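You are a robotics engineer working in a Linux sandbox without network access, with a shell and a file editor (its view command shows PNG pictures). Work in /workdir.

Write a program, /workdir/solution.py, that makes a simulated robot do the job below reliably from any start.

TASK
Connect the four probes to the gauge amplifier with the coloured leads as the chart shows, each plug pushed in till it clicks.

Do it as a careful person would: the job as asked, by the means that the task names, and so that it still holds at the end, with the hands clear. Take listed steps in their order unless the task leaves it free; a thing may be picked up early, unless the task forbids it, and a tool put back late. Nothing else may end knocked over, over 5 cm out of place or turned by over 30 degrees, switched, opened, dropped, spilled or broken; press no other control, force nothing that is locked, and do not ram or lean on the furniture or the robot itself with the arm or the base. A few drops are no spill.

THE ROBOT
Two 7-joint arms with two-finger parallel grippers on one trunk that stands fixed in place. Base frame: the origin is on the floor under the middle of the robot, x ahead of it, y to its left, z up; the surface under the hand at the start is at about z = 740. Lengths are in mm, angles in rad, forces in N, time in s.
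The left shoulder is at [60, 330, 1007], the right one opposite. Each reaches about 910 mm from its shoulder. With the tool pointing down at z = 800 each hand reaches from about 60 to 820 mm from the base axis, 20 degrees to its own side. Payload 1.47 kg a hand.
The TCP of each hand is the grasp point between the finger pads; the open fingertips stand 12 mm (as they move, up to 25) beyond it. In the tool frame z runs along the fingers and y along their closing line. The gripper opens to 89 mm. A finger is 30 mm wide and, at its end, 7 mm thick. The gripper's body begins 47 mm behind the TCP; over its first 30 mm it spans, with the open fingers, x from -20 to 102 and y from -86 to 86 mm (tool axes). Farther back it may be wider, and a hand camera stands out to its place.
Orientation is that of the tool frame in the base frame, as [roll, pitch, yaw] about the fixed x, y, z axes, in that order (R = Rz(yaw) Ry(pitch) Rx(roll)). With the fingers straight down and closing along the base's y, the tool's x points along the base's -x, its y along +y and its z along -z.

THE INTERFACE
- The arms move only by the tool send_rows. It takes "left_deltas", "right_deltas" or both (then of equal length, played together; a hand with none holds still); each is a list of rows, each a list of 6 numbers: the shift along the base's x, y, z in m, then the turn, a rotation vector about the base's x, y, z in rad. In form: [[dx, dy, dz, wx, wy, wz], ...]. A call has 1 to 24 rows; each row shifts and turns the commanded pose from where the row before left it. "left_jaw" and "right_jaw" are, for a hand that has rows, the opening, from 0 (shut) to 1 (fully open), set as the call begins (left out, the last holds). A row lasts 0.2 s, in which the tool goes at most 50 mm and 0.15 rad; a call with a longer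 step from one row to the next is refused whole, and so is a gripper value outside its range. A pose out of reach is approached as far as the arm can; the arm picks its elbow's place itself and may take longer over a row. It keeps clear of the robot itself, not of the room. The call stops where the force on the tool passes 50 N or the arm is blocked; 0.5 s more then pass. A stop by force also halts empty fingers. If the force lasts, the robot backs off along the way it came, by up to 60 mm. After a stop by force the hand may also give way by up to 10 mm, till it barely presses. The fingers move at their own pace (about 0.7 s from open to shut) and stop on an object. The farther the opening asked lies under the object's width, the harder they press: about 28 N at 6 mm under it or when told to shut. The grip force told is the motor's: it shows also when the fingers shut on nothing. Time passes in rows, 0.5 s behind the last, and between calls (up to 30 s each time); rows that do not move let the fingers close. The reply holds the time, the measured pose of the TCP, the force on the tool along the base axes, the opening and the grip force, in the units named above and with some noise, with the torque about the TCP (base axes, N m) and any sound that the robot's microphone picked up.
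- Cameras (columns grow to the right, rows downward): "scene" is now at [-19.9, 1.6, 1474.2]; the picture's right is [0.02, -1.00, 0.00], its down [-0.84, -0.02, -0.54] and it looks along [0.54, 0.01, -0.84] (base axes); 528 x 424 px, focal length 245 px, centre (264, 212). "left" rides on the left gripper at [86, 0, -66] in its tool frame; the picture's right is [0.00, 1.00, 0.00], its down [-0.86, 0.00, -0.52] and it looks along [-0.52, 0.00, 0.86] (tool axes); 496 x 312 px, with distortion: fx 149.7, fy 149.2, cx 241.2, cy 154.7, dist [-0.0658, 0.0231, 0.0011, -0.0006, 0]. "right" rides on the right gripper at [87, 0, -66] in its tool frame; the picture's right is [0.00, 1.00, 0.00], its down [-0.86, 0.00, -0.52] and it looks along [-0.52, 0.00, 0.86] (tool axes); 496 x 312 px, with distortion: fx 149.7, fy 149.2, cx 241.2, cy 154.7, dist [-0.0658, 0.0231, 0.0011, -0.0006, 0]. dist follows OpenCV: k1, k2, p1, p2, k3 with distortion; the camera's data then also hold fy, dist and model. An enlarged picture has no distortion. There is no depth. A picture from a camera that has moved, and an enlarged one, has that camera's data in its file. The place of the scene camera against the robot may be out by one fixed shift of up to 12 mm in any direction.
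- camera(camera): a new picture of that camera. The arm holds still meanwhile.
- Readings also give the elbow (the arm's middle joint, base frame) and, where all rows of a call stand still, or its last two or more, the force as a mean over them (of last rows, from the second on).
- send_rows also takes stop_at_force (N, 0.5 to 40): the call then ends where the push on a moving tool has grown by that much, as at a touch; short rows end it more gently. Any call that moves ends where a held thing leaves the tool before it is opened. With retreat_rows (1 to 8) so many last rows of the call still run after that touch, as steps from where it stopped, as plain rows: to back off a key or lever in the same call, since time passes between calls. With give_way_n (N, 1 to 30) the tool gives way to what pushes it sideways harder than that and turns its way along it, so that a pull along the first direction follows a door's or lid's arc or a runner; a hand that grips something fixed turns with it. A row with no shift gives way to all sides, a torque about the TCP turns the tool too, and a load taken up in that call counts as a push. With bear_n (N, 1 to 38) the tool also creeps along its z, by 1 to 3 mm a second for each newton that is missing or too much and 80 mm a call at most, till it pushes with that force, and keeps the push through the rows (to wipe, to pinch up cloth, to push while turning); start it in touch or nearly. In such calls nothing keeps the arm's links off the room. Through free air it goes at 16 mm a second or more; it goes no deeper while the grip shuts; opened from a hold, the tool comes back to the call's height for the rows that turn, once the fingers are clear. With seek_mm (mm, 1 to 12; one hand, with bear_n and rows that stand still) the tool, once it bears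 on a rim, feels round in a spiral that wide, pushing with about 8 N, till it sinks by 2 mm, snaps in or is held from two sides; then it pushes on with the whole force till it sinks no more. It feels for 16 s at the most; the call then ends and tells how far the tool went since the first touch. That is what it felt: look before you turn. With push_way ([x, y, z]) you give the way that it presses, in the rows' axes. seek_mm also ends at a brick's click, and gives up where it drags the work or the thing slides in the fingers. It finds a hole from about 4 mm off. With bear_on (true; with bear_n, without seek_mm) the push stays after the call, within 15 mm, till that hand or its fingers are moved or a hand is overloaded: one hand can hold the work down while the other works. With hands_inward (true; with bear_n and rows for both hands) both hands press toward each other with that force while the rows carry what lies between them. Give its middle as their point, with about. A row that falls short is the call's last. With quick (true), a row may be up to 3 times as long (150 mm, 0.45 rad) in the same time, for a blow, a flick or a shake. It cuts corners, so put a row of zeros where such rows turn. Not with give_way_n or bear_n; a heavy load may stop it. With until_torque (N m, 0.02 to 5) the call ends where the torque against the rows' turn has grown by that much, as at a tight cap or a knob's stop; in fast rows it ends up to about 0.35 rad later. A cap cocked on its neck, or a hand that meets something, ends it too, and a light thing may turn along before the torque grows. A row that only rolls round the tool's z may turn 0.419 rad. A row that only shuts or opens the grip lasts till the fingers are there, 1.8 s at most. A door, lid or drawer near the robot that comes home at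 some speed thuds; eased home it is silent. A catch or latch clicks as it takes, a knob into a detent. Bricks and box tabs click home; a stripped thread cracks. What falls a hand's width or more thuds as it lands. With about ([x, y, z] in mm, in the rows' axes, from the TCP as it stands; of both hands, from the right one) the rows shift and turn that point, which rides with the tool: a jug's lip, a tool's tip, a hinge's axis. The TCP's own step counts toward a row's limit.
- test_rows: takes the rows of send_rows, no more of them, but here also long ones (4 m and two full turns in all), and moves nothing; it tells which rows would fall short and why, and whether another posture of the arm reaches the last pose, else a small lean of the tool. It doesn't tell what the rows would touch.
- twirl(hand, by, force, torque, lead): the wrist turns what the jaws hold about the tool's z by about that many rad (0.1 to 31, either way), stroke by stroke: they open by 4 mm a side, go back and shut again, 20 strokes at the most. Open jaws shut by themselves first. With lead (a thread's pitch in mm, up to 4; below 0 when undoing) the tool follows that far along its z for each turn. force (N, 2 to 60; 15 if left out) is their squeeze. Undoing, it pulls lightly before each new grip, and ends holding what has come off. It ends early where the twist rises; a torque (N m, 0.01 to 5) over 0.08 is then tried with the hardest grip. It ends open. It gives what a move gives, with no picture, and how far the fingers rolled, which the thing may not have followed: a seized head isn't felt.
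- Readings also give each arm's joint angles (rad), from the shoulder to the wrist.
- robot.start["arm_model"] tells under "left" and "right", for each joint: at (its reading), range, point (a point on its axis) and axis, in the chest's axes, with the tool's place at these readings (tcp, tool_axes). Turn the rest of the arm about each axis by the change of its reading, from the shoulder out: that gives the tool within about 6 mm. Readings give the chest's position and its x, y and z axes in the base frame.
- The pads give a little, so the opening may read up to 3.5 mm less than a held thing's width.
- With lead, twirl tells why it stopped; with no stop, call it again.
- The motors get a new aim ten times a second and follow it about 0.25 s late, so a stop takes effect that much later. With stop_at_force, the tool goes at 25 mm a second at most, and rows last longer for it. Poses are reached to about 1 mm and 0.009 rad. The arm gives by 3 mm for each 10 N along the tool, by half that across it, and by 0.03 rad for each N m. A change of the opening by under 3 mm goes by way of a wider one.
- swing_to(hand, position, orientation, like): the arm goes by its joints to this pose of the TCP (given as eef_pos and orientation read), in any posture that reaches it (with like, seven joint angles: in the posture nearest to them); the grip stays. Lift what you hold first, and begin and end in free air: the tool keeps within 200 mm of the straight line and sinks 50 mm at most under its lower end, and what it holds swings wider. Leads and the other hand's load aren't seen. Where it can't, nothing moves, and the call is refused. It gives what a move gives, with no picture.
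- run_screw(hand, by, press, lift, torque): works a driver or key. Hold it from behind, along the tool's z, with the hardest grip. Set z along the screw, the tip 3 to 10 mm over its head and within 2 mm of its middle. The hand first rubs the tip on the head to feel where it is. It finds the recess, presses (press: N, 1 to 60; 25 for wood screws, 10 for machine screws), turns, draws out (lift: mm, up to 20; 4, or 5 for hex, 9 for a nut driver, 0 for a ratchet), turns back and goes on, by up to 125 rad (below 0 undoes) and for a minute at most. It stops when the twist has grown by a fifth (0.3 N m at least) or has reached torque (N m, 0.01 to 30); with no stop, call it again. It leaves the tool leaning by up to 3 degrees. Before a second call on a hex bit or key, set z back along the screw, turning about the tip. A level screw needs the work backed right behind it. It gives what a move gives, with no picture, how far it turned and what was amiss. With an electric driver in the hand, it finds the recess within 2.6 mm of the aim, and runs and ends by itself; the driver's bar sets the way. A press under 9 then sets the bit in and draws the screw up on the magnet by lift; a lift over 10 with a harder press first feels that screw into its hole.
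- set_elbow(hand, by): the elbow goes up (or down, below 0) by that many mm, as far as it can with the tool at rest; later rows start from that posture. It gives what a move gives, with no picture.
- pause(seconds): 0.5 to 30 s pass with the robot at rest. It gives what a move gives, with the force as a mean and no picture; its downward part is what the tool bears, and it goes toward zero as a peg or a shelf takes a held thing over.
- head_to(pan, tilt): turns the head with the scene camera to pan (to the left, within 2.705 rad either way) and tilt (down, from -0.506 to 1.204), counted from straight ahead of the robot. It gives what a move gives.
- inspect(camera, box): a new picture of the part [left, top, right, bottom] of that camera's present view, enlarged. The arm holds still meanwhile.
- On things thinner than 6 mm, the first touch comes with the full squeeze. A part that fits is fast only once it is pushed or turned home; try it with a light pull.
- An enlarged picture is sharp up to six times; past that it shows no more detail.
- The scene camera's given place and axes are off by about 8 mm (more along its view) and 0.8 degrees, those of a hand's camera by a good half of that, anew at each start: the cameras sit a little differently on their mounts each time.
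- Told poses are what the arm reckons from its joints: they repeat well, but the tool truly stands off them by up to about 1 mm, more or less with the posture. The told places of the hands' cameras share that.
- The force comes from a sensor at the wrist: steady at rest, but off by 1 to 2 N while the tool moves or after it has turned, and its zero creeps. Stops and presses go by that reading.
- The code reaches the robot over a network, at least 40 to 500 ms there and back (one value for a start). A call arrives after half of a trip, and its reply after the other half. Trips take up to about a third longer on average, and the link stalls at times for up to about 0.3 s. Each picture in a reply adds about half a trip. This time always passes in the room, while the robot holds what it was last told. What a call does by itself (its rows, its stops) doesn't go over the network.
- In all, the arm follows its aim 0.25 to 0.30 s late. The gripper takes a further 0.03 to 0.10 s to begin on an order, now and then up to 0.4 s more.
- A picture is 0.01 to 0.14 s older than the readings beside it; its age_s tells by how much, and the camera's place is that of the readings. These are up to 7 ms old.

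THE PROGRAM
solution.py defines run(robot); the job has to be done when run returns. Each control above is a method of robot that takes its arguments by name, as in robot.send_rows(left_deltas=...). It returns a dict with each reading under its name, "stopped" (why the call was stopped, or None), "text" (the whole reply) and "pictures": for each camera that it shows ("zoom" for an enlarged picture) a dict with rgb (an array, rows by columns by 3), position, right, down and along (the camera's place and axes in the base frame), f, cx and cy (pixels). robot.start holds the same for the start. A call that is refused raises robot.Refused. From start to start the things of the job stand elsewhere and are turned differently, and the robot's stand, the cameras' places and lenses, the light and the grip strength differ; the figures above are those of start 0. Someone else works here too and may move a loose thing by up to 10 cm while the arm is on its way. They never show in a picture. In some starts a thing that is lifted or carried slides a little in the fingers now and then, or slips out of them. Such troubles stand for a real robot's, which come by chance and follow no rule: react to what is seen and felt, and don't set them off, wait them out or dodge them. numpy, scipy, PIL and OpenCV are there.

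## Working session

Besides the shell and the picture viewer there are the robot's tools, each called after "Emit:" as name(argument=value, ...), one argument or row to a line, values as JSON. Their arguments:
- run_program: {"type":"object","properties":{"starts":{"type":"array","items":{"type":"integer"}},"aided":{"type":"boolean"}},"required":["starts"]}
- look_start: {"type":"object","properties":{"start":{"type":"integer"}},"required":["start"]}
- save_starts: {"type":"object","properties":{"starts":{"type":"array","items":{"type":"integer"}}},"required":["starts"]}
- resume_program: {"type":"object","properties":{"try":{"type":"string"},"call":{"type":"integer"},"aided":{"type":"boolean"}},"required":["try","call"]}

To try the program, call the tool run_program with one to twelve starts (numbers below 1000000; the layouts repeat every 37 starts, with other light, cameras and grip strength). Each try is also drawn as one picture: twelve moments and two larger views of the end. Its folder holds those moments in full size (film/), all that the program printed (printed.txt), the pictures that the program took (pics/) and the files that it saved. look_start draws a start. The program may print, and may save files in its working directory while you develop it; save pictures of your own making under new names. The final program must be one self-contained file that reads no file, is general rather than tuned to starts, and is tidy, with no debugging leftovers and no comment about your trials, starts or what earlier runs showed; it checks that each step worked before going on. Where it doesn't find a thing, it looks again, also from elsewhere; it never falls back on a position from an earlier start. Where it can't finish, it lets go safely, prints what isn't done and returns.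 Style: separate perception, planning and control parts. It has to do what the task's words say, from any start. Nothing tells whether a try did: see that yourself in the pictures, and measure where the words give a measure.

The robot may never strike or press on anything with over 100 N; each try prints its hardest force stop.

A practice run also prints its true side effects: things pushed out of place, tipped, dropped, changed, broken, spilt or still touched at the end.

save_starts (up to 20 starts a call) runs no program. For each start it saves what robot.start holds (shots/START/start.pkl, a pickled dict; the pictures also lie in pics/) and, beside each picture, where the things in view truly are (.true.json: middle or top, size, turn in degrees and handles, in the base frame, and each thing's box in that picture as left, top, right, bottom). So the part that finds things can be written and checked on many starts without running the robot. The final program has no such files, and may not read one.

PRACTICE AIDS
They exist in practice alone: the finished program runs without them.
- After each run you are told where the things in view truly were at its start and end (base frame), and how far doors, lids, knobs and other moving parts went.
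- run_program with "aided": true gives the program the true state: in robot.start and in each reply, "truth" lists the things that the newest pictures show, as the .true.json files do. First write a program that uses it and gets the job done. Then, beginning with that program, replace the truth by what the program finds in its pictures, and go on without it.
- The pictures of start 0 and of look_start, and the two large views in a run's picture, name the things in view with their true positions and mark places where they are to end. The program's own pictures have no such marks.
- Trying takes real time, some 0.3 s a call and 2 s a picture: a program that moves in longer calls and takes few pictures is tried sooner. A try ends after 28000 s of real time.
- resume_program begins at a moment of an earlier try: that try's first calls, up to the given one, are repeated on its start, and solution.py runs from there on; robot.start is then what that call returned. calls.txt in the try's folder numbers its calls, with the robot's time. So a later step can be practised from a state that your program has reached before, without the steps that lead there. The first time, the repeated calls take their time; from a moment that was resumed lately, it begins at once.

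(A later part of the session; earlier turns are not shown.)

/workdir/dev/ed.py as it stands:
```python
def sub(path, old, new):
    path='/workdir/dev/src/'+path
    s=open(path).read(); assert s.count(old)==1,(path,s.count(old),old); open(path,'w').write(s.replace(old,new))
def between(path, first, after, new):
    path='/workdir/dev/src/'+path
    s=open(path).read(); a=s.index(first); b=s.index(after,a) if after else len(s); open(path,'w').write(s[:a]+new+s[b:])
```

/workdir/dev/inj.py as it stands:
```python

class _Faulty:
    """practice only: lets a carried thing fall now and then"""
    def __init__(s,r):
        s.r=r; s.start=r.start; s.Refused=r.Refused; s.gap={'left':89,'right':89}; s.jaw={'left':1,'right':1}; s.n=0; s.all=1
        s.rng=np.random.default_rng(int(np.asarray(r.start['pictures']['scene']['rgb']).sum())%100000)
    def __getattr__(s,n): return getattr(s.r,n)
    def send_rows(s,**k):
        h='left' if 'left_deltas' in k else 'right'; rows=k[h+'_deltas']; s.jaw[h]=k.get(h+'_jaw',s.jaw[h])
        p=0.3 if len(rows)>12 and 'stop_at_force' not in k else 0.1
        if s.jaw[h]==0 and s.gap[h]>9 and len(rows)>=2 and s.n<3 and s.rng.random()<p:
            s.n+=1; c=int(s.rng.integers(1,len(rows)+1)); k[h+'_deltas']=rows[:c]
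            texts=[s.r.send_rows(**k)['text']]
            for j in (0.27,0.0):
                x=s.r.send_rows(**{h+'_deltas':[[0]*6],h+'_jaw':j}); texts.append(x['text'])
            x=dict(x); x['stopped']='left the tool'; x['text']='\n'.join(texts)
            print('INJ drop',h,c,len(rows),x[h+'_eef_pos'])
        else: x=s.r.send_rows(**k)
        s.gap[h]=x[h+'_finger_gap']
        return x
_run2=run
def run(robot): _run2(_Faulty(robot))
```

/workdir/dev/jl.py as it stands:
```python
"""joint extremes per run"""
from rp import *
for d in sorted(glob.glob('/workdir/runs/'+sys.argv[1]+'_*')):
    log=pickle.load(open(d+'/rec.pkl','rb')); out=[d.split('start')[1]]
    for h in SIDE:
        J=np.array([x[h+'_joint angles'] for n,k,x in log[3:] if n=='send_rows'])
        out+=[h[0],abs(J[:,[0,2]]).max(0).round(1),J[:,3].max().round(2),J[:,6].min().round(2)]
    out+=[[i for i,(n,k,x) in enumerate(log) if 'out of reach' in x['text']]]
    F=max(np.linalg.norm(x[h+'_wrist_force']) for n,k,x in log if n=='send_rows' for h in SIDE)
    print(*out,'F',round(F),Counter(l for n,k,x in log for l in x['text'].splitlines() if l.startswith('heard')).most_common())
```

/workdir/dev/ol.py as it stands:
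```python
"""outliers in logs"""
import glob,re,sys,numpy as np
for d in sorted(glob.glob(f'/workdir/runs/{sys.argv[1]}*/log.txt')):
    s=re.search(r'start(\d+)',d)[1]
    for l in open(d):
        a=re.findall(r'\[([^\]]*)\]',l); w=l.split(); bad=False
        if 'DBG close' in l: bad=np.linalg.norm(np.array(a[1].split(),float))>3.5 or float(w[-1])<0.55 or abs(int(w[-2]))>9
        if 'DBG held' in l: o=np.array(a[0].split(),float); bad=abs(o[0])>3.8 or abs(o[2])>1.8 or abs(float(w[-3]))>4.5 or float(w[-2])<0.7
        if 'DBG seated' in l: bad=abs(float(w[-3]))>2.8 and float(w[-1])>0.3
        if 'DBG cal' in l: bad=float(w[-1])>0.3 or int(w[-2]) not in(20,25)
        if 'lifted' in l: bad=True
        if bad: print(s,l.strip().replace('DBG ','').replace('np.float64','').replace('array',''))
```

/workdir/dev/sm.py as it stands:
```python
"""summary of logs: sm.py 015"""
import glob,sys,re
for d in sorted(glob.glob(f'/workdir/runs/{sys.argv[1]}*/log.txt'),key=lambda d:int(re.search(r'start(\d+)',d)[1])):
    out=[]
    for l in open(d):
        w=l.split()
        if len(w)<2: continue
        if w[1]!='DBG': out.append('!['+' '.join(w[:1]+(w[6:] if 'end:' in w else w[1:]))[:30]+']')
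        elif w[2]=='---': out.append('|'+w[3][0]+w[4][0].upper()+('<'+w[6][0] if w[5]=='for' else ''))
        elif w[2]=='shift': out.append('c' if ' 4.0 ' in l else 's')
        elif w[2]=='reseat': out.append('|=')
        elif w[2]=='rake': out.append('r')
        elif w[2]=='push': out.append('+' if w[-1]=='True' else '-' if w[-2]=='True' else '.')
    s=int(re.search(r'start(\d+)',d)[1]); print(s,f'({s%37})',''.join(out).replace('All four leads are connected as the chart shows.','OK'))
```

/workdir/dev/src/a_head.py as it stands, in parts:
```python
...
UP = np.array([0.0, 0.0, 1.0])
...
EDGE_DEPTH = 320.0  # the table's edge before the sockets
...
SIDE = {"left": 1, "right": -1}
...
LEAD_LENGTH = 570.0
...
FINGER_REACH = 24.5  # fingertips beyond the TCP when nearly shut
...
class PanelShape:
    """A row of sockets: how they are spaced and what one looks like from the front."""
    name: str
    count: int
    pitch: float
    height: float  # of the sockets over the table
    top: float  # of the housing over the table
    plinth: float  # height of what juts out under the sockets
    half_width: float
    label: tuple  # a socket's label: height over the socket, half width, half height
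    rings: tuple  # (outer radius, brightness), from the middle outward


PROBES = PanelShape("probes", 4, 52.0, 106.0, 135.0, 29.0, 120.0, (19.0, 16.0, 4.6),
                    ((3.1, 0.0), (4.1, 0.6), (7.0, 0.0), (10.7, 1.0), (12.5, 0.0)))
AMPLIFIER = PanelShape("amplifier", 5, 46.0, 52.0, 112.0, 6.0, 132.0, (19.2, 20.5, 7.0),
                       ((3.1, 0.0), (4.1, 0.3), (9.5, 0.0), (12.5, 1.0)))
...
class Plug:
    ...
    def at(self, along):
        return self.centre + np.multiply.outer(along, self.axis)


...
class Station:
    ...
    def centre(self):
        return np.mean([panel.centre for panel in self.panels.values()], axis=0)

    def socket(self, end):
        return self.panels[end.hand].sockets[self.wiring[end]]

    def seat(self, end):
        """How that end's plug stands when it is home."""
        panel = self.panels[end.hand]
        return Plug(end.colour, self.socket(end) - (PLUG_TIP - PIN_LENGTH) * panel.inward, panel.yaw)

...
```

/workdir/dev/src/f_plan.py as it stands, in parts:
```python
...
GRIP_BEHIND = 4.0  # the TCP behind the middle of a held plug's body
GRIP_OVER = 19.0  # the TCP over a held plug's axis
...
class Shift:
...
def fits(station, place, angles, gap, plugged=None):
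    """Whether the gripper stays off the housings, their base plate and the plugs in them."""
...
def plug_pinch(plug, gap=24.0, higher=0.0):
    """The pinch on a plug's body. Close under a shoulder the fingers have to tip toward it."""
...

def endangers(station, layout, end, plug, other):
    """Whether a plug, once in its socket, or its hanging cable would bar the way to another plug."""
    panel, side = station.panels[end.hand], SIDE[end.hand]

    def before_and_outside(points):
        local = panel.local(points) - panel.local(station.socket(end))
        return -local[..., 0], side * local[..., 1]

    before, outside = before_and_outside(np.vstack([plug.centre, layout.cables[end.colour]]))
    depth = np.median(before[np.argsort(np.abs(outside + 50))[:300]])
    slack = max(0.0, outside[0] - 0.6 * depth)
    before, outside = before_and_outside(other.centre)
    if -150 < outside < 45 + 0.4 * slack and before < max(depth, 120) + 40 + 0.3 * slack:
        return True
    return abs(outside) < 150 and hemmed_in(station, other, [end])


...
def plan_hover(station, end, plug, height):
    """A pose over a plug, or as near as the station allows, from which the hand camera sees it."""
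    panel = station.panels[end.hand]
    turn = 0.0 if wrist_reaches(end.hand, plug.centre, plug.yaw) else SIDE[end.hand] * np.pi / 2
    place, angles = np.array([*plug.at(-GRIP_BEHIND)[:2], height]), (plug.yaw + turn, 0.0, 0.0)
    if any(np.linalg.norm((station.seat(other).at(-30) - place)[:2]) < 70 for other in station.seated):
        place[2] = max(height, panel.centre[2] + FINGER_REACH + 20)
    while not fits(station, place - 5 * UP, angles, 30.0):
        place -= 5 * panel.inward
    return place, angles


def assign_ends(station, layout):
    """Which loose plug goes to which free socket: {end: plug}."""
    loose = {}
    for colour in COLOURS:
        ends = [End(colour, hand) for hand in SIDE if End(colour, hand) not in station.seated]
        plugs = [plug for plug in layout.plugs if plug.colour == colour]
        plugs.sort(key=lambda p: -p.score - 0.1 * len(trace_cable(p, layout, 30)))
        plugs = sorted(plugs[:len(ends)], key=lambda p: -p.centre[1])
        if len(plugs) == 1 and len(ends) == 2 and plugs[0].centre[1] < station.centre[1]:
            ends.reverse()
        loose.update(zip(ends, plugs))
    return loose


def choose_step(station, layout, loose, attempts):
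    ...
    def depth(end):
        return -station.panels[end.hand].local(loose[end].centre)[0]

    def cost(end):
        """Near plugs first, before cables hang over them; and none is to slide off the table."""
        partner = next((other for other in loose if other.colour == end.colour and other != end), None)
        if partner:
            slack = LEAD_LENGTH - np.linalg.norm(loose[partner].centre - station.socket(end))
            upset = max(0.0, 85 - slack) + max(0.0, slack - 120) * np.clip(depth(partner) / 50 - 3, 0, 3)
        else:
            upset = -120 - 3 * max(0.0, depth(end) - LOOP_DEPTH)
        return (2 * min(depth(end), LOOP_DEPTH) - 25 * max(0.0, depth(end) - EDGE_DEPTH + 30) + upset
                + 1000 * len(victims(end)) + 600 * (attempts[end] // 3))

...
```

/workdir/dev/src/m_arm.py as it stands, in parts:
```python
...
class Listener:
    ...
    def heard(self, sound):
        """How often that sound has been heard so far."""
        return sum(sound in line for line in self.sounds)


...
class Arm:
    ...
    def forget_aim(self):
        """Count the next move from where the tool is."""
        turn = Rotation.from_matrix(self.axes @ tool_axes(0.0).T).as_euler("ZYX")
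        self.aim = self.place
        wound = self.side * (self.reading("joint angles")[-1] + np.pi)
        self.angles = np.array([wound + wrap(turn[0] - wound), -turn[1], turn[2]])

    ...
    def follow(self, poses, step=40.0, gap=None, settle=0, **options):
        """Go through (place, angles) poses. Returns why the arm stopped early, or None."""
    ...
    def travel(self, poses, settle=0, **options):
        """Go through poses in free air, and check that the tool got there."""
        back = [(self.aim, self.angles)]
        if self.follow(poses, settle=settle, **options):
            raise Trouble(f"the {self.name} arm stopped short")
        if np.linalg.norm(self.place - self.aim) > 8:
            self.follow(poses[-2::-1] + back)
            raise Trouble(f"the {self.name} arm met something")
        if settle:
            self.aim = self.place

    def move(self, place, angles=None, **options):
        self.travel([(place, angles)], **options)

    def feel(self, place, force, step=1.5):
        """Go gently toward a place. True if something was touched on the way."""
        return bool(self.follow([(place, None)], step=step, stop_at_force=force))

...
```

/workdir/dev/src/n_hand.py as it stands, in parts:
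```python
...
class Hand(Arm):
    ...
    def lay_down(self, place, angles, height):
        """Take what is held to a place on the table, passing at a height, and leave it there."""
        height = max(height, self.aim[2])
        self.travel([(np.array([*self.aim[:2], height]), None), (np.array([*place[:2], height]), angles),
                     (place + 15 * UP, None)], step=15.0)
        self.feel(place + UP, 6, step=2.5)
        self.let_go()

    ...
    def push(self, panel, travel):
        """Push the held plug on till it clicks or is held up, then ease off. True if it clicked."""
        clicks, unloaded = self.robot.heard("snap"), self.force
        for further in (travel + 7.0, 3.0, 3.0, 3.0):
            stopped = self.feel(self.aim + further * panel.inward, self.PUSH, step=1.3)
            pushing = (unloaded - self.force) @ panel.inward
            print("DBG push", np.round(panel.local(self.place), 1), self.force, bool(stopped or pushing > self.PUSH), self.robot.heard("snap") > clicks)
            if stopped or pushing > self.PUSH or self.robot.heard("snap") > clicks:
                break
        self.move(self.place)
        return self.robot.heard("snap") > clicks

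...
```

```bash
cd /workdir/dev && python3 - <<'E'
from ed import *
sub('n_hand.py','''        self.feel(place + UP, 6, step=2.5)
''','''        self.feel(place + 4 * UP, 6, step=2.5)  # a pinched cable must not be jammed against the table
''')
between('n_hand.py','        clicks, unloaded = self.robot','        self.move(self.place)\n','''        clicks, unloaded, start = self.robot.heard("snap"), self.force, self.place
        for further in (travel + 7.0, 3.0, 3.0, 3.0):
            stopped = self.feel(self.aim + further * panel.inward, self.PUSH, step=1.3)
            held_up = stopped or (unloaded - self.force) @ panel.inward > self.PUSH
            sliding = (self.place - start) @ panel.inward > travel + 3
            print("DBG push", np.round(panel.local(self.place), 1), self.force, bool(held_up or sliding), self.robot.heard("snap") > clicks)
            if held_up or sliding or self.robot.heard("snap") > clicks:
                break
''')
sub('m_arm.py','''            self.follow(poses[-2::-1] + back)
''','''            self.follow(poses[-2::-1] + back, settle=1)
            self.forget_aim()
''')
sub('a_head.py','''    half_width: float
''','''    half_width: float
    shove: float  # how far a slack lead, when plugged in here, may push its other end
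''')
sub('a_head.py','29.0, 120.0, (19.0','29.0, 120.0, 35.0, (19.0')
sub('a_head.py','6.0, 132.0, (19.2','6.0, 132.0, 90.0, (19.2')
between('f_plan.py','def endangers','    before, outside = before_and_outside(np.vstack','''def endangers(station, layout, end, plug, other):
    """Whether plugging an end in would bar the way to another plug, or shove it to the table's edge."""
    panel, side = station.panels[end.hand], SIDE[end.hand]

    def before_and_outside(points):
        local = panel.local(points) - panel.local(station.socket(end))
        return -local[..., 0], side * local[..., 1]

    if other.colour == end.colour and np.linalg.norm(other.centre - station.socket(end)) < LEAD_LENGTH - 100:
        if before_and_outside(other.centre)[0] + panel.shape.shove > EDGE_DEPTH - 10:
            return True
''')
between('f_plan.py','    place, angles = np.array([*plug.at(-GRIP_BEHIND)','def assign_ends','''    if any(np.linalg.norm((station.seat(other).at(-30) - plug.centre)[:2]) < 70 for other in station.seated):
        height = max(height, panel.centre[2] + FINGER_REACH + 20)
    hover = plug_pinch(replace(plug, yaw=plug.yaw + turn), higher=max(height - plug.centre[2] - GRIP_OVER, 40))
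    while not fits(station, hover.place - 5 * UP, hover.angles, 30.0):
        hover.place -= 5 * panel.inward
    return hover.place, hover.angles


''')
sub('f_plan.py','''            upset = max(0.0, 85 - slack) + max(0.0, slack - 120) * np.clip(depth(partner) / 50 - 3, 0, 3)
''','''            upset = max(0.0, 85 - slack) + max(0.0, slack - 120) * np.clip(depth(partner) / 50 - 3, 0, 2)
''')
E
sed -i 's/s.all=1/s.all=0/' inj.py; ./build.sh dev/dbg.py
```

```text
(no output)
```

Emit:
run_program(
  starts=[196,197,161,162,165,167,169,170,176,179,180,183],
)

```text
start 196: the program ran to its end; ended at 502 s after 304 calls; force stops 0; side effects: none; picture: runs/031_start196/film.png
truly, at the start (base frame, mm): red lead middle [402.0, 101.0, 743.0]; red plug middle [412.0, 386.0, 747.0], turned 174.0 degrees; red plug middle [394.0, -183.0, 747.0], turned -1.0 degrees; yellow lead middle [248.0, -28.0, 742.0]; yellow plug middle [259.0, 258.0, 747.0], turned 1.0 degrees; yellow plug middle [237.0, -313.0, 747.0], turned 2.0 degrees; blue lead middle [442.0, -82.0, 743.0]; blue plug middle [435.0, 196.0, 747.0], turned -179.0 degrees; blue plug middle [454.0, -359.0, 747.0], turned 3.0 degrees; green lead middle [379.0, 46.0, 742.0]; green plug middle [419.0, 319.0, 747.0], turned 180.0 degrees; green plug middle [340.0, -228.0, 747.0], turned -7.0 degrees; wiring chart middle [759.0, -32.0, 908.0], turned -90.0 degrees
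truly, at the end (base frame, mm): red lead middle [381.0, 35.0, 786.0]; red plug middle [491.0, 218.0, 846.0], turned -52.0 degrees; red plug middle [491.0, -160.0, 792.0], turned -93.0 degrees; yellow lead middle [363.0, 44.0, 775.0]; yellow plug middle [491.0, 166.0, 846.0], turned 26.0 degrees; yellow plug middle [491.0, -68.0, 791.0], turned -99.0 degrees; blue lead middle [392.0, -63.0, 774.0]; blue plug middle [491.0, 114.0, 846.0], turned 80.0 degrees; blue plug middle [491.0, -252.0, 792.0], turned -94.0 degrees; green lead middle [366.0, 11.0, 776.0]; green plug middle [491.0, 62.0, 846.0], turned 86.0 degrees; green plug middle [491.0, -114.0, 792.0], turned -92.0 degrees; rest post middle [435.0, 810.0, 778.0], turned -90.0 degrees; data tag middle [360.0, 810.0, 757.0], turned -90.0 degrees
304 All four leads are connected as the chart shows.

start 197: the program ran to its end; ended at 695 s after 386 calls; force stops 0; side effects: none; picture: runs/031_start197/film.png
truly, at the start (base frame, mm): red lead middle [383.0, 27.0, 742.0]; red plug middle [390.0, 313.0, 747.0], turned 178.0 degrees; red plug middle [380.0, -258.0, 747.0], turned 0.0 degrees; yellow lead middle [348.0, -93.0, 744.0]; yellow plug middle [481.0, 111.0, 749.0], turned 64.0 degrees; yellow plug middle [339.0, -369.0, 747.0], turned 0.0 degrees; blue lead middle [445.0, 18.0, 742.0]; blue plug middle [425.0, 295.0, 747.0], turned -177.0 degrees; blue plug middle [470.0, -259.0, 747.0], turned 6.0 degrees; green lead middle [321.0, 33.0, 742.0]; green plug middle [318.0, 308.0, 747.0], turned -170.0 degrees; green plug middle [300.0, -241.0, 747.0], turned 6.0 degrees; wiring chart middle [765.0, 9.0, 908.0], turned -92.0 degrees
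truly, at the end (base frame, mm): red lead middle [397.0, 49.0, 773.0]; red plug middle [491.0, 218.0, 846.0], turned 84.0 degrees; red plug middle [491.0, -160.0, 791.0], turned -96.0 degrees; yellow lead middle [358.0, 57.0, 776.0]; yellow plug middle [491.0, 166.0, 846.0], turned -62.0 degrees; yellow plug middle [491.0, -68.0, 791.0], turned 154.0 degrees; blue lead middle [406.0, -65.0, 770.0]; blue plug middle [491.0, 114.0, 846.0], turned 78.0 degrees; blue plug middle [491.0, -252.0, 791.0], turned -95.0 degrees; green lead middle [360.0, -15.0, 776.0]; green plug middle [491.0, 62.0, 846.0], turned -84.0 degrees; green plug middle [491.0, -114.0, 792.0], turned 96.0 degrees; rest post middle [435.0, 810.0, 778.0], turned -90.0 degrees; data tag middle [360.0, 810.0, 757.0], turned -90.0 degrees
386 All four leads are connected as the chart shows.

start 161: the program ran to its end; ended at 497 s after 281 calls; force stops 0; side effects: none; picture: runs/031_start161/film.png
truly, at the start (base frame, mm): red lead middle [474.0, -97.0, 742.0]; red plug middle [415.0, 181.0, 747.0], turned -169.0 degrees; red plug middle [544.0, -372.0, 747.0], turned 14.0 degrees; yellow lead middle [335.0, 120.0, 742.0]; yellow plug middle [365.0, 405.0, 747.0], turned 7.0 degrees; yellow plug middle [306.0, -164.0, 747.0], turned 4.0 degrees; blue lead middle [462.0, 98.0, 743.0]; blue plug middle [477.0, 370.0, 747.0], turned -175.0 degrees; blue plug middle [467.0, -164.0, 747.0], turned 24.0 degrees; green lead middle [328.0, -47.0, 743.0]; green plug middle [292.0, 208.0, 747.0], turned -13.0 degrees; green plug middle [404.0, -305.0, 747.0], turned 7.0 degrees; wiring chart middle [809.0, -10.0, 908.0], turned -90.0 degrees
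truly, at the end (base frame, mm): red lead middle [440.0, 31.0, 773.0]; red plug middle [541.0, 218.0, 846.0], turned -90.0 degrees; red plug middle [541.0, -160.0, 792.0], turned -141.0 degrees; yellow lead middle [407.0, 55.0, 778.0]; yellow plug middle [541.0, 166.0, 846.0], turned -86.0 degrees; yellow plug middle [541.0, -68.0, 792.0], turned -148.0 degrees; blue lead middle [443.0, -64.0, 773.0]; blue plug middle [541.0, 114.0, 846.0], turned -85.0 degrees; blue plug middle [541.0, -252.0, 792.0], turned 98.0 degrees; green lead middle [411.0, -16.0, 775.0]; green plug middle [541.0, 62.0, 846.0], turned -84.0 degrees; green plug middle [541.0, -114.0, 792.0], turned -92.0 degrees; data tag middle [410.0, 810.0, 757.0], turned -90.0 degrees
281 All four leads are connected as the chart shows.

start 162: the program ran to its end; ended at 608 s after 319 calls; force stops 0; side effects: none; picture: runs/031_start162/film.png
truly, at the start (base frame, mm): red lead middle [546.0, -193.0, 742.0]; red plug middle [564.0, 92.0, 747.0], turned 176.0 degrees; red plug middle [534.0, -478.0, 747.0], turned 1.0 degrees; yellow lead middle [397.0, -152.0, 742.0]; yellow plug middle [389.0, 134.0, 747.0], turned 5.0 degrees; yellow plug middle [406.0, -437.0, 747.0], turned 6.0 degrees; blue lead middle [512.0, -70.0, 743.0]; blue plug middle [519.0, 209.0, 747.0], turned -179.0 degrees; blue plug middle [499.0, -349.0, 747.0], turned -4.0 degrees; green lead middle [482.0, -95.0, 743.0]; green plug middle [439.0, 181.0, 747.0], turned 11.0 degrees; green plug middle [541.0, -366.0, 747.0], turned -162.0 degrees
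truly, at the end (base frame, mm): red lead middle [494.0, -24.0, 770.0]; red plug middle [590.0, 168.0, 845.0], turned -73.0 degrees; red plug middle [591.0, -210.0, 792.0], turned 103.0 degrees; yellow lead middle [458.0, 12.0, 776.0]; yellow plug middle [591.0, 116.0, 846.0], turned -76.0 degrees; yellow plug middle [591.0, -118.0, 792.0], turned -93.0 degrees; blue lead middle [487.0, -112.0, 774.0]; blue plug middle [591.0, 64.0, 846.0], turned -85.0 degrees; blue plug middle [591.0, -302.0, 792.0], turned 116.0 degrees; green lead middle [487.0, -115.0, 777.0]; green plug middle [591.0, 12.0, 846.0], turned -89.0 degrees; green plug middle [591.0, -164.0, 792.0], turned -99.0 degrees; data tag middle [460.0, 760.0, 757.0], turned -90.0 degrees; rest post middle [535.0, 760.0, 778.0], turned -90.0 degrees
319 All four leads are connected as the chart shows.

start 165: the program ran to its end; ended at 467 s after 289 calls; force stops 0; side effects: none; picture: runs/031_start165/film.png
truly, at the start (base frame, mm): red lead middle [409.0, 18.0, 742.0]; red plug middle [467.0, 296.0, 747.0], turned 164.0 degrees; red plug middle [387.0, -265.0, 747.0], turned -2.0 degrees; yellow lead middle [275.0, -234.0, 742.0]; yellow plug middle [236.0, 49.0, 747.0], turned 12.0 degrees; yellow plug middle [315.0, -517.0, 747.0], turned 12.0 degrees; blue lead middle [433.0, -106.0, 743.0]; blue plug middle [458.0, 168.0, 747.0], turned 170.0 degrees; blue plug middle [412.0, -382.0, 747.0], turned -6.0 degrees; green lead middle [357.0, -153.0, 742.0]; green plug middle [343.0, 125.0, 747.0], turned 161.0 degrees; green plug middle [372.0, -430.0, 747.0], turned 7.0 degrees; wiring chart middle [763.0, -90.0, 908.0], turned -90.0 degrees
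truly, at the end (base frame, mm): red lead middle [388.0, -66.0, 771.0]; red plug middle [491.0, 118.0, 845.0], turned -15.0 degrees; red plug middle [490.0, -260.0, 791.0], turned -97.0 degrees; yellow lead middle [357.0, -38.0, 776.0]; yellow plug middle [490.0, 66.0, 845.0], turned -63.0 degrees; yellow plug middle [491.0, -168.0, 791.0], turned -102.0 degrees; blue lead middle [395.0, -154.0, 772.0]; blue plug middle [491.0, 14.0, 845.0], turned -42.0 degrees; blue plug middle [491.0, -352.0, 791.0], turned -90.0 degrees; green lead middle [361.0, -109.0, 774.0]; green plug middle [491.0, -38.0, 845.0], turned 55.0 degrees; green plug middle [491.0, -214.0, 791.0], turned -94.0 degrees; rest post middle [435.0, 710.0, 778.0], turned -90.0 degrees; data tag middle [360.0, 710.0, 757.0], turned -90.0 degrees; rest post middle [435.0, 780.0, 778.0], turned -90.0 degrees; clamp sleeve middle [510.0, 780.0, 801.0], turned -90.0 degrees
289 All four leads are connected as the chart shows.

start 167: the program ran to its end; ended at 462 s after 297 calls; force stops 0; side effects: none; picture: runs/031_start167/film.png
truly, at the start (base frame, mm): red lead middle [391.0, -97.0, 745.0]; red plug middle [412.0, 183.0, 747.0], turned -28.0 degrees; red plug middle [408.0, -382.0, 747.0], turned 179.0 degrees; yellow lead middle [319.0, -53.0, 742.0]; yellow plug middle [294.0, 231.0, 747.0], turned 9.0 degrees; yellow plug middle [343.0, -338.0, 747.0], turned 9.0 degrees; blue lead middle [483.0, 50.0, 743.0]; blue plug middle [504.0, 327.0, 747.0], turned 175.0 degrees; blue plug middle [467.0, -228.0, 747.0], turned -3.0 degrees; green lead middle [411.0, 12.0, 742.0]; green plug middle [445.0, 282.0, 747.0], turned 166.0 degrees; green plug middle [388.0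, -260.0, 747.0], turned -7.0 degrees; wiring chart middle [809.0, -10.0, 908.0], turned -90.0 degrees
truly, at the end (base frame, mm): red lead middle [434.0, 30.0, 782.0]; red plug middle [541.0, 218.0, 846.0], turned -85.0 degrees; red plug middle [541.0, -160.0, 791.0], turned 106.0 degrees; yellow lead middle [407.0, 63.0, 778.0]; yellow plug middle [541.0, 166.0, 846.0], turned 24.0 degrees; yellow plug middle [541.0, -68.0, 792.0], turned -95.0 degrees; blue lead middle [442.0, -65.0, 772.0]; blue plug middle [541.0, 114.0, 845.0], turned -84.0 degrees; blue plug middle [541.0, -252.0, 791.0], turned 107.0 degrees; green lead middle [415.0, -5.0, 773.0]; green plug middle [541.0, 62.0, 846.0], turned 80.0 degrees; green plug middle [541.0, -114.0, 791.0], turned -93.0 degrees; data tag middle [410.0, 810.0, 757.0], turned -90.0 degrees
297 All four leads are connected as the chart shows.

start 169: the program ran to its end; ended at 598 s after 319 calls; force stops 0; side effects: none; picture: runs/031_start169/film.png
truly, at the start (base frame, mm): red lead middle [471.0, 111.0, 742.0]; red plug middle [469.0, 397.0, 747.0], turned 175.0 degrees; red plug middle [476.0, -175.0, 747.0], turned 1.0 degrees; yellow lead middle [507.0, -145.0, 744.0]; yellow plug middle [522.0, 127.0, 747.0], turned 163.0 degrees; yellow plug middle [551.0, -424.0, 747.0], turned 9.0 degrees; blue lead middle [508.0, -38.0, 743.0]; blue plug middle [508.0, 230.0, 747.0], turned 171.0 degrees; blue plug middle [503.0, -306.0, 747.0], turned 9.0 degrees; green lead middle [445.0, 7.0, 742.0]; green plug middle [454.0, 285.0, 747.0], turned 165.0 degrees; green plug middle [438.0, -270.0, 747.0], turned 2.0 degrees
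truly, at the end (base frame, mm): red lead middle [486.0, 36.0, 773.0]; red plug middle [591.0, 218.0, 846.0], turned 83.0 degrees; red plug middle [591.0, -160.0, 792.0], turned -91.0 degrees; yellow lead middle [494.0, 11.0, 779.0]; yellow plug middle [591.0, 166.0, 845.0], turned 85.0 degrees; yellow plug middle [591.0, -68.0, 792.0], turned -97.0 degrees; blue lead middle [498.0, -46.0, 779.0]; blue plug middle [591.0, 114.0, 846.0], turned 84.0 degrees; blue plug middle [591.0, -252.0, 792.0], turned -92.0 degrees; green lead middle [460.0, -17.0, 778.0]; green plug middle [591.0, 62.0, 846.0], turned -46.0 degrees; green plug middle [591.0, -114.0, 792.0], turned 105.0 degrees
319 All four leads are connected as the chart shows.

start 170: the program ran to its end; ended at 471 s after 267 calls; force stops 0; side effects: none; picture: runs/031_start170/film.png
truly, at the start (base frame, mm): red lead middle [378.0, -140.0, 742.0]; red plug middle [371.0, 147.0, 747.0], turned -177.0 degrees; red plug middle [423.0, -421.0, 747.0], turned 14.0 degrees; yellow lead middle [289.0, -93.0, 742.0]; yellow plug middle [301.0, 192.0, 747.0], turned 2.0 degrees; yellow plug middle [276.0, -379.0, 747.0], turned 2.0 degrees; blue lead middle [428.0, -48.0, 743.0]; blue plug middle [435.0, 228.0, 747.0], turned 178.0 degrees; blue plug middle [420.0, -324.0, 747.0], turned -1.0 degrees; green lead middle [326.0, 25.0, 742.0]; green plug middle [302.0, 303.0, 747.0], turned 162.0 degrees; green plug middle [350.0, -251.0, 747.0], turned 8.0 degrees; wiring chart middle [763.0, -54.0, 908.0], turned -91.0 degrees
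truly, at the end (base frame, mm): red lead middle [392.0, -21.0, 773.0]; red plug middle [491.0, 168.0, 846.0], turned -88.0 degrees; red plug middle [491.0, -210.0, 792.0], turned 84.0 degrees; yellow lead middle [357.0, 11.0, 777.0]; yellow plug middle [491.0, 116.0, 846.0], turned -80.0 degrees; yellow plug middle [491.0, -118.0, 791.0], turned -101.0 degrees; blue lead middle [393.0, -107.0, 774.0]; blue plug middle [491.0, 64.0, 846.0], turned 88.0 degrees; blue plug middle [491.0, -302.0, 793.0], turned -90.0 degrees; green lead middle [362.0, -60.0, 776.0]; green plug middle [491.0, 12.0, 846.0], turned -85.0 degrees; green plug middle [491.0, -164.0, 792.0], turned 103.0 degrees; wiring chart middle [763.0, -54.0, 908.0], turned -91.0 degrees; rest post middle [435.0, 760.0, 778.0], turned -90.0 degrees; data tag middle [360.0, 760.0, 757.0], turned -90.0 degrees; clamp sleeve middle [510.0, 760.0, 801.0], turned -90.0 degrees
267 Not done: the right arm cannot get clear. Still to be plugged in: nothing.

start 176: the program ran to its end; ended at 597 s after 284 calls; force stops 0; side effects: none; picture: runs/031_start176/film.png
truly, at the start (base frame, mm): red lead middle [430.0, -177.0, 743.0]; red plug middle [372.0, 99.0, 747.0], turned -173.0 degrees; red plug middle [479.0, -455.0, 747.0], turned 1.0 degrees; yellow lead middle [264.0, 0.0, 742.0]; yellow plug middle [286.0, 285.0, 747.0], turned -1.0 degrees; yellow plug middle [243.0, -285.0, 747.0], turned 0.0 degrees; blue lead middle [392.0, -63.0, 745.0]; blue plug middle [400.0, 213.0, 747.0], turned -2.0 degrees; blue plug middle [402.0, -339.0, 747.0], turned -175.0 degrees; green lead middle [420.0, -129.0, 742.0]; green plug middle [445.0, 144.0, 747.0], turned 16.0 degrees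; green plug middle [441.0, -403.0, 747.0], turned 10.0 degrees; wiring chart middle [763.0, -222.0, 908.0], turned -92.0 degrees
truly, at the end (base frame, mm): red lead middle [389.0, -79.0, 779.0]; red plug middle [491.0, 118.0, 846.0], turned -88.0 degrees; red plug middle [491.0, -260.0, 792.0], turned 88.0 degrees; yellow lead middle [358.0, -36.0, 777.0]; yellow plug middle [491.0, 66.0, 846.0], turned -75.0 degrees; yellow plug middle [491.0, -168.0, 792.0], turned -92.0 degrees; blue lead middle [389.0, -161.0, 776.0]; blue plug middle [491.0, 14.0, 846.0], turned -85.0 degrees; blue plug middle [491.0, -352.0, 792.0], turned -92.0 degrees; green lead middle [375.0, -89.0, 773.0]; green plug middle [491.0, -38.0, 846.0], turned -83.0 degrees; green plug middle [491.0, -214.0, 792.0], turned -78.0 degrees; rest post middle [435.0, 710.0, 778.0], turned -90.0 degrees; data tag middle [360.0, 710.0, 757.0], turned -90.0 degrees; rest post middle [435.0, 780.0, 778.0], turned -90.0 degrees; clamp sleeve middle [510.0, 780.0, 801.0], turned -90.0 degrees
284 All four leads are connected as the chart shows.

start 179: the program ran to its end; ended at 533 s after 325 calls; force stops 0; side effects: none; picture: runs/031_start179/film.png
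truly, at the start (base frame, mm): red lead middle [341.0, -69.0, 743.0]; red plug middle [346.0, 216.0, 747.0], turned -175.0 degrees; red plug middle [322.0, -352.0, 747.0], turned 2.0 degrees; yellow lead middle [325.0, -85.0, 742.0]; yellow plug middle [301.0, 198.0, 747.0], turned 11.0 degrees; yellow plug middle [364.0, -368.0, 747.0], turned 7.0 degrees; blue lead middle [387.0, 16.0, 743.0]; blue plug middle [383.0, 295.0, 747.0], turned 8.0 degrees; blue plug middle [408.0, -261.0, 747.0], turned 9.0 degrees; green lead middle [402.0, 68.0, 742.0]; green plug middle [344.0, 338.0, 747.0], turned 15.0 degrees; green plug middle [462.0, -201.0, 747.0], turned 14.0 degrees; wiring chart middle [759.0, -10.0, 908.0], turned -90.0 degrees
truly, at the end (base frame, mm): red lead middle [386.0, 18.0, 776.0]; red plug middle [490.0, 218.0, 845.0], turned -79.0 degrees; red plug middle [491.0, -160.0, 791.0], turned -170.0 degrees; yellow lead middle [364.0, 30.0, 781.0]; yellow plug middle [491.0, 166.0, 845.0], turned 91.0 degrees; yellow plug middle [491.0, -68.0, 792.0], turned 121.0 degrees; blue lead middle [392.0, -56.0, 776.0]; blue plug middle [491.0, 114.0, 846.0], turned -86.0 degrees; blue plug middle [491.0, -252.0, 791.0], turned -114.0 degrees; green lead middle [374.0, -8.0, 773.0]; green plug middle [491.0, 62.0, 846.0], turned -87.0 degrees; green plug middle [491.0, -114.0, 791.0], turned 168.0 degrees; rest post middle [435.0, 810.0, 778.0], turned -90.0 degrees; data tag middle [360.0, 810.0, 757.0], turned -90.0 degrees
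325 All four leads are connected as the chart shows.

start 180: the program ran to its end; ended at 582 s after 282 calls; force stops 0; side effects: none; picture: runs/031_start180/film.png
truly, at the start (base frame, mm): red lead middle [494.0, -78.0, 742.0]; red plug middle [479.0, 208.0, 747.0], turned -177.0 degrees; red plug middle [514.0, -362.0, 747.0], turned 4.0 degrees; yellow lead middle [390.0, 61.0, 742.0]; yellow plug middle [432.0, 342.0, 747.0], turned 3.0 degrees; yellow plug middle [351.0, -221.0, 747.0], turned -5.0 degrees; blue lead middle [521.0, 16.0, 743.0]; blue plug middle [520.0, 293.0, 747.0], turned 180.0 degrees; blue plug middle [525.0, -262.0, 747.0], turned 0.0 degrees; green lead middle [422.0, 9.0, 743.0]; green plug middle [390.0, 285.0, 747.0], turned 2.0 degrees; green plug middle [456.0, -266.0, 747.0], turned 56.0 degrees; wiring chart middle [863.0, -30.0, 908.0], turned -89.0 degrees
truly, at the end (base frame, mm): red lead middle [490.0, 35.0, 772.0]; red plug middle [591.0, 218.0, 845.0], turned 82.0 degrees; red plug middle [591.0, -160.0, 792.0], turned -94.0 degrees; yellow lead middle [457.0, 64.0, 777.0]; yellow plug middle [591.0, 166.0, 846.0], turned -12.0 degrees; yellow plug middle [591.0, -68.0, 792.0], turned -94.0 degrees; blue lead middle [492.0, -56.0, 772.0]; blue plug middle [591.0, 114.0, 846.0], turned 57.0 degrees; blue plug middle [591.0, -252.0, 791.0], turned -90.0 degrees; green lead middle [462.0, -7.0, 775.0]; green plug middle [591.0, -114.0, 792.0], turned -116.0 degrees
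282 All four leads are connected as the chart shows.

start 183: the program ran to its end; ended at 545 s after 322 calls; force stops 0; side effects: none; picture: runs/031_start183/film.png
truly, at the start (base frame, mm): red lead middle [393.0, -158.0, 742.0]; red plug middle [394.0, 128.0, 747.0], turned 179.0 degrees; red plug middle [395.0, -443.0, 747.0], turned 1.0 degrees; yellow lead middle [265.0, -140.0, 742.0]; yellow plug middle [269.0, 146.0, 747.0], turned 3.0 degrees; yellow plug middle [261.0, -425.0, 747.0], turned 3.0 degrees; blue lead middle [456.0, -91.0, 743.0]; blue plug middle [453.0, 187.0, 747.0], turned -180.0 degrees; blue plug middle [463.0, -368.0, 747.0], turned 2.0 degrees; green lead middle [324.0, 13.0, 742.0]; green plug middle [332.0, 291.0, 747.0], turned 163.0 degrees; green plug middle [317.0, -264.0, 747.0], turned 2.0 degrees; wiring chart middle [769.0, -61.0, 908.0], turned -89.0 degrees
truly, at the end (base frame, mm): red lead middle [392.0, -25.0, 773.0]; red plug middle [491.0, 168.0, 846.0], turned -86.0 degrees; red plug middle [491.0, -210.0, 792.0], turned -137.0 degrees; yellow lead middle [357.0, 11.0, 777.0]; yellow plug middle [491.0, 116.0, 846.0], turned -83.0 degrees; yellow plug middle [491.0, -118.0, 791.0], turned -98.0 degrees; blue lead middle [395.0, -114.0, 773.0]; blue plug middle [491.0, 64.0, 845.0], turned -82.0 degrees; blue plug middle [491.0, -302.0, 792.0], turned -97.0 degrees; green lead middle [361.0, -64.0, 775.0]; green plug middle [491.0, 12.0, 846.0], turned -84.0 degrees; green plug middle [491.0, -164.0, 791.0], turned 112.0 degrees; rest post middle [435.0, 760.0, 778.0], turned -90.0 degrees; data tag middle [360.0, 760.0, 757.0], turned -90.0 degrees; clamp sleeve middle [510.0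, 760.0, 801.0], turned -90.0 degrees
322 All four leads are connected as the chart shows.
```

```bash
cd /workdir; python3 dev/sm.py 031; python3 dev/ol.py 031; cd dev; python3 jl.py 031
```

```text
161 (13) |bR+|rRr|bL+|rR+|rL+|gL+|yR+|gR+|yL+|=..-|=.-|=..-|=..-|=.-|=.-|=.-|=.-![281 All four leads are connect]
162 (14) |rLr|gRs|rR+|bR+|rLs|gR+|gL+|rL+|bLr|bL+|yL+|yR+|=..-|=-|=.-|=.-|=-|=.-|=.-|=..-![319 All four leads are connect]
165 (17) |bLc|bL+|gL+|rL+|rR+|bR+|gR+|yL+|yR+|=..-|=..-|=...-|=..-|=..-|=...-|=..-|=..-![289 All four leads are connect]
167 (19) |gL+|gRs|gR+|bR+|bLc|bL+|rR+|rL+|yL+|yR+|=..-|=..-|=.-|=..-|=.-|=..-|=.-|=..-![297 All four leads are connect]
169 (21) |yL+|bL+|gLs|rL+|rRs|bRs![115 the fingers closed to 8 mm]|yRs|rR+|yR+|gR+|bR+|gL+|=.-|=.-|=.-|=..-|=.-|=.-|=.-|=..-![319 All four leads are connect]
170 (22) |gR+|rR+|rL+|bLr|bR![99 there is no room for the fi]|bR![108 there is no room for the f]|bR![117 there is no room for the f]|bR![126 there is no room for the f]|bR![135 there is no room for the f]|bR![144 there is no room for the f]|bR![153 there is no room for the f]|gL+|bL+|yL+|yR+|bRr|bR+![267 Not done: the right arm ca]
176 (28) |gLc|gR+|gL+|bR+|rR+|bL+|rL+|yL+|yR+|=..-|=.-|=..-|=.-|=.-|=.-|=.-|=.-![284 All four leads are connect]
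179 (31) |gRc|gR+|gLs![72 the fingers closed to 5 mm,]|gLs|bR+|rR+|yR+|gL+|rL<bc|bL+|yL+|rL+|=.-|=..-|=..-|=..-|=..-|=..-|=..-|=.-![325 All four leads are connect]
180 (32) |rL+|rRc|bL+|rR+|gR+|bR+|gL+|yL+|yR+|=.-|=..-|=.-|=.-|=.-|=-|=.-|=-![282 All four leads are connect]
183 (35) |bLr|bRs|bR+|bLs![84 the fingers closed to 16 mm]|gR+|rR+|bLs|bL+|rL+|gL+|yL+|yR+|=..-|=-|=..-|=..-|=.-|=.-|=.-|=..-![322 All four leads are connect]
196 (11) |bL+|bRr|gL+|rL+|rRs|bR+|yL+|rR<ys|yR+|gR+|rR+|=.-|=.-|=.-|=..-|=.-|=..-|=.-|=..-![304 All four leads are connect]
197 (12) |yLc|bRr|yLc![69 the fingers closed to 3 mm,]|rRs|bL+|bRs|bR+|yLs|rLs|rL+|yR+|gR+|gL+|yL+|rRs|rR+|=.-|=..-|=.-|=.-|=.-|=..-|=.-|=..-![386 All four leads are connect]
167 181 close [ 348.3 -294.2  747. ] [ 3.6 -0.7  0. ] 0 269 -2 0.85
176 120 lifted (([ 3.7, -2. ,  0. ]), (0.76)) (([ 5.4,  2.6, -7.2]), 9, (0.78))
176 120 close [403.6 111.9 747. ] [ 3.7 -2.   0. ] 0 68 -1 0.76
180 29 cal right [ -3.269  -1.175 -10.09    0.003   0.004  -0.001] [ 605.4 -159.8  792.6] 25 0.32
183 27 cal right [-2.602  1.828 -5.024 -0.01  -0.008  0.004] [ 505.  -210.6  790.9] 25 0.41
183 68 held [ 0.4 -0.5 -3.2] -2.1 0.71 14.1
183 93 lifted (([ 0.8, -0.2,  0. ]), (0.63)) (([ 1.1, -1.4, -3.2]), -2, (0.65))
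183 99 held [ 0.4 -0.6 -2.7] -1.4 0.75 14.1
183 116 held [ 0.4 -0.8 -2. ] -2.8 0.72 14.1
197 278 held [ 0.8  0.4 -2.4] -0.3 0.81 14.0
161 l [0.7 0.5] 2.97 -2.93 r [0.9 0.9] 2.84 -3.03 [] F 32 [('heard: snap', 8)]
162 l [2.5 2.4] 2.58 -3.06 r [2.4 2.4] 2.59 -3.08 [] F 28 [('heard: snap', 8)]
165 l [1.6 2. ] 2.72 -2.95 r [1.8 1.9] 2.88 -3.07 [] F 29 [('heard: snap', 8)]
167 l [0.7 0.5] 2.99 -2.93 r [2.3 1.8] 2.88 -3.08 [] F 26 [('heard: snap', 8)]
169 l [0.7 0.5] 2.68 -2.91 r [1.8 1.5] 2.6 -3.03 [] F 27 [('heard: snap', 8)]
170 l [0.7 0.6] 3.04 -2.78 r [1.8 1.9] 3.11 -3.08 [257, 258, 259, 264, 265, 266, 267] F 18 [('heard: snap', 8)]
176 l [1.1 1.9] 3.06 -2.68 r [2.2 2. ] 3.16 -2.96 [] F 29 [('heard: snap', 8)]
179 l [0.8 0.6] 2.92 -2.9 r [1.6 1.2] 2.96 -3.06 [] F 25 [('heard: snap', 8)]
180 l [2.5 2.4] 2.75 -3.06 r [1.1 1.6] 2.73 -3.06 [] F 27 [('heard: snap', 8)]
183 l [0.8 0.8] 2.92 -2.79 r [2.1 2.6] 3.16 -3.07 [] F 28 [('heard: snap', 8)]
196 l [0.8 0.5] 3.14 -2.9 r [2.8 2.8] 3.13 -3.05 [] F 32 [('heard: snap', 8)]
197 l [0.9 0.6] 2.98 -2.92 r [2.4 2.9] 2.98 -3.0 [] F 28 [('heard: snap', 8)]
```

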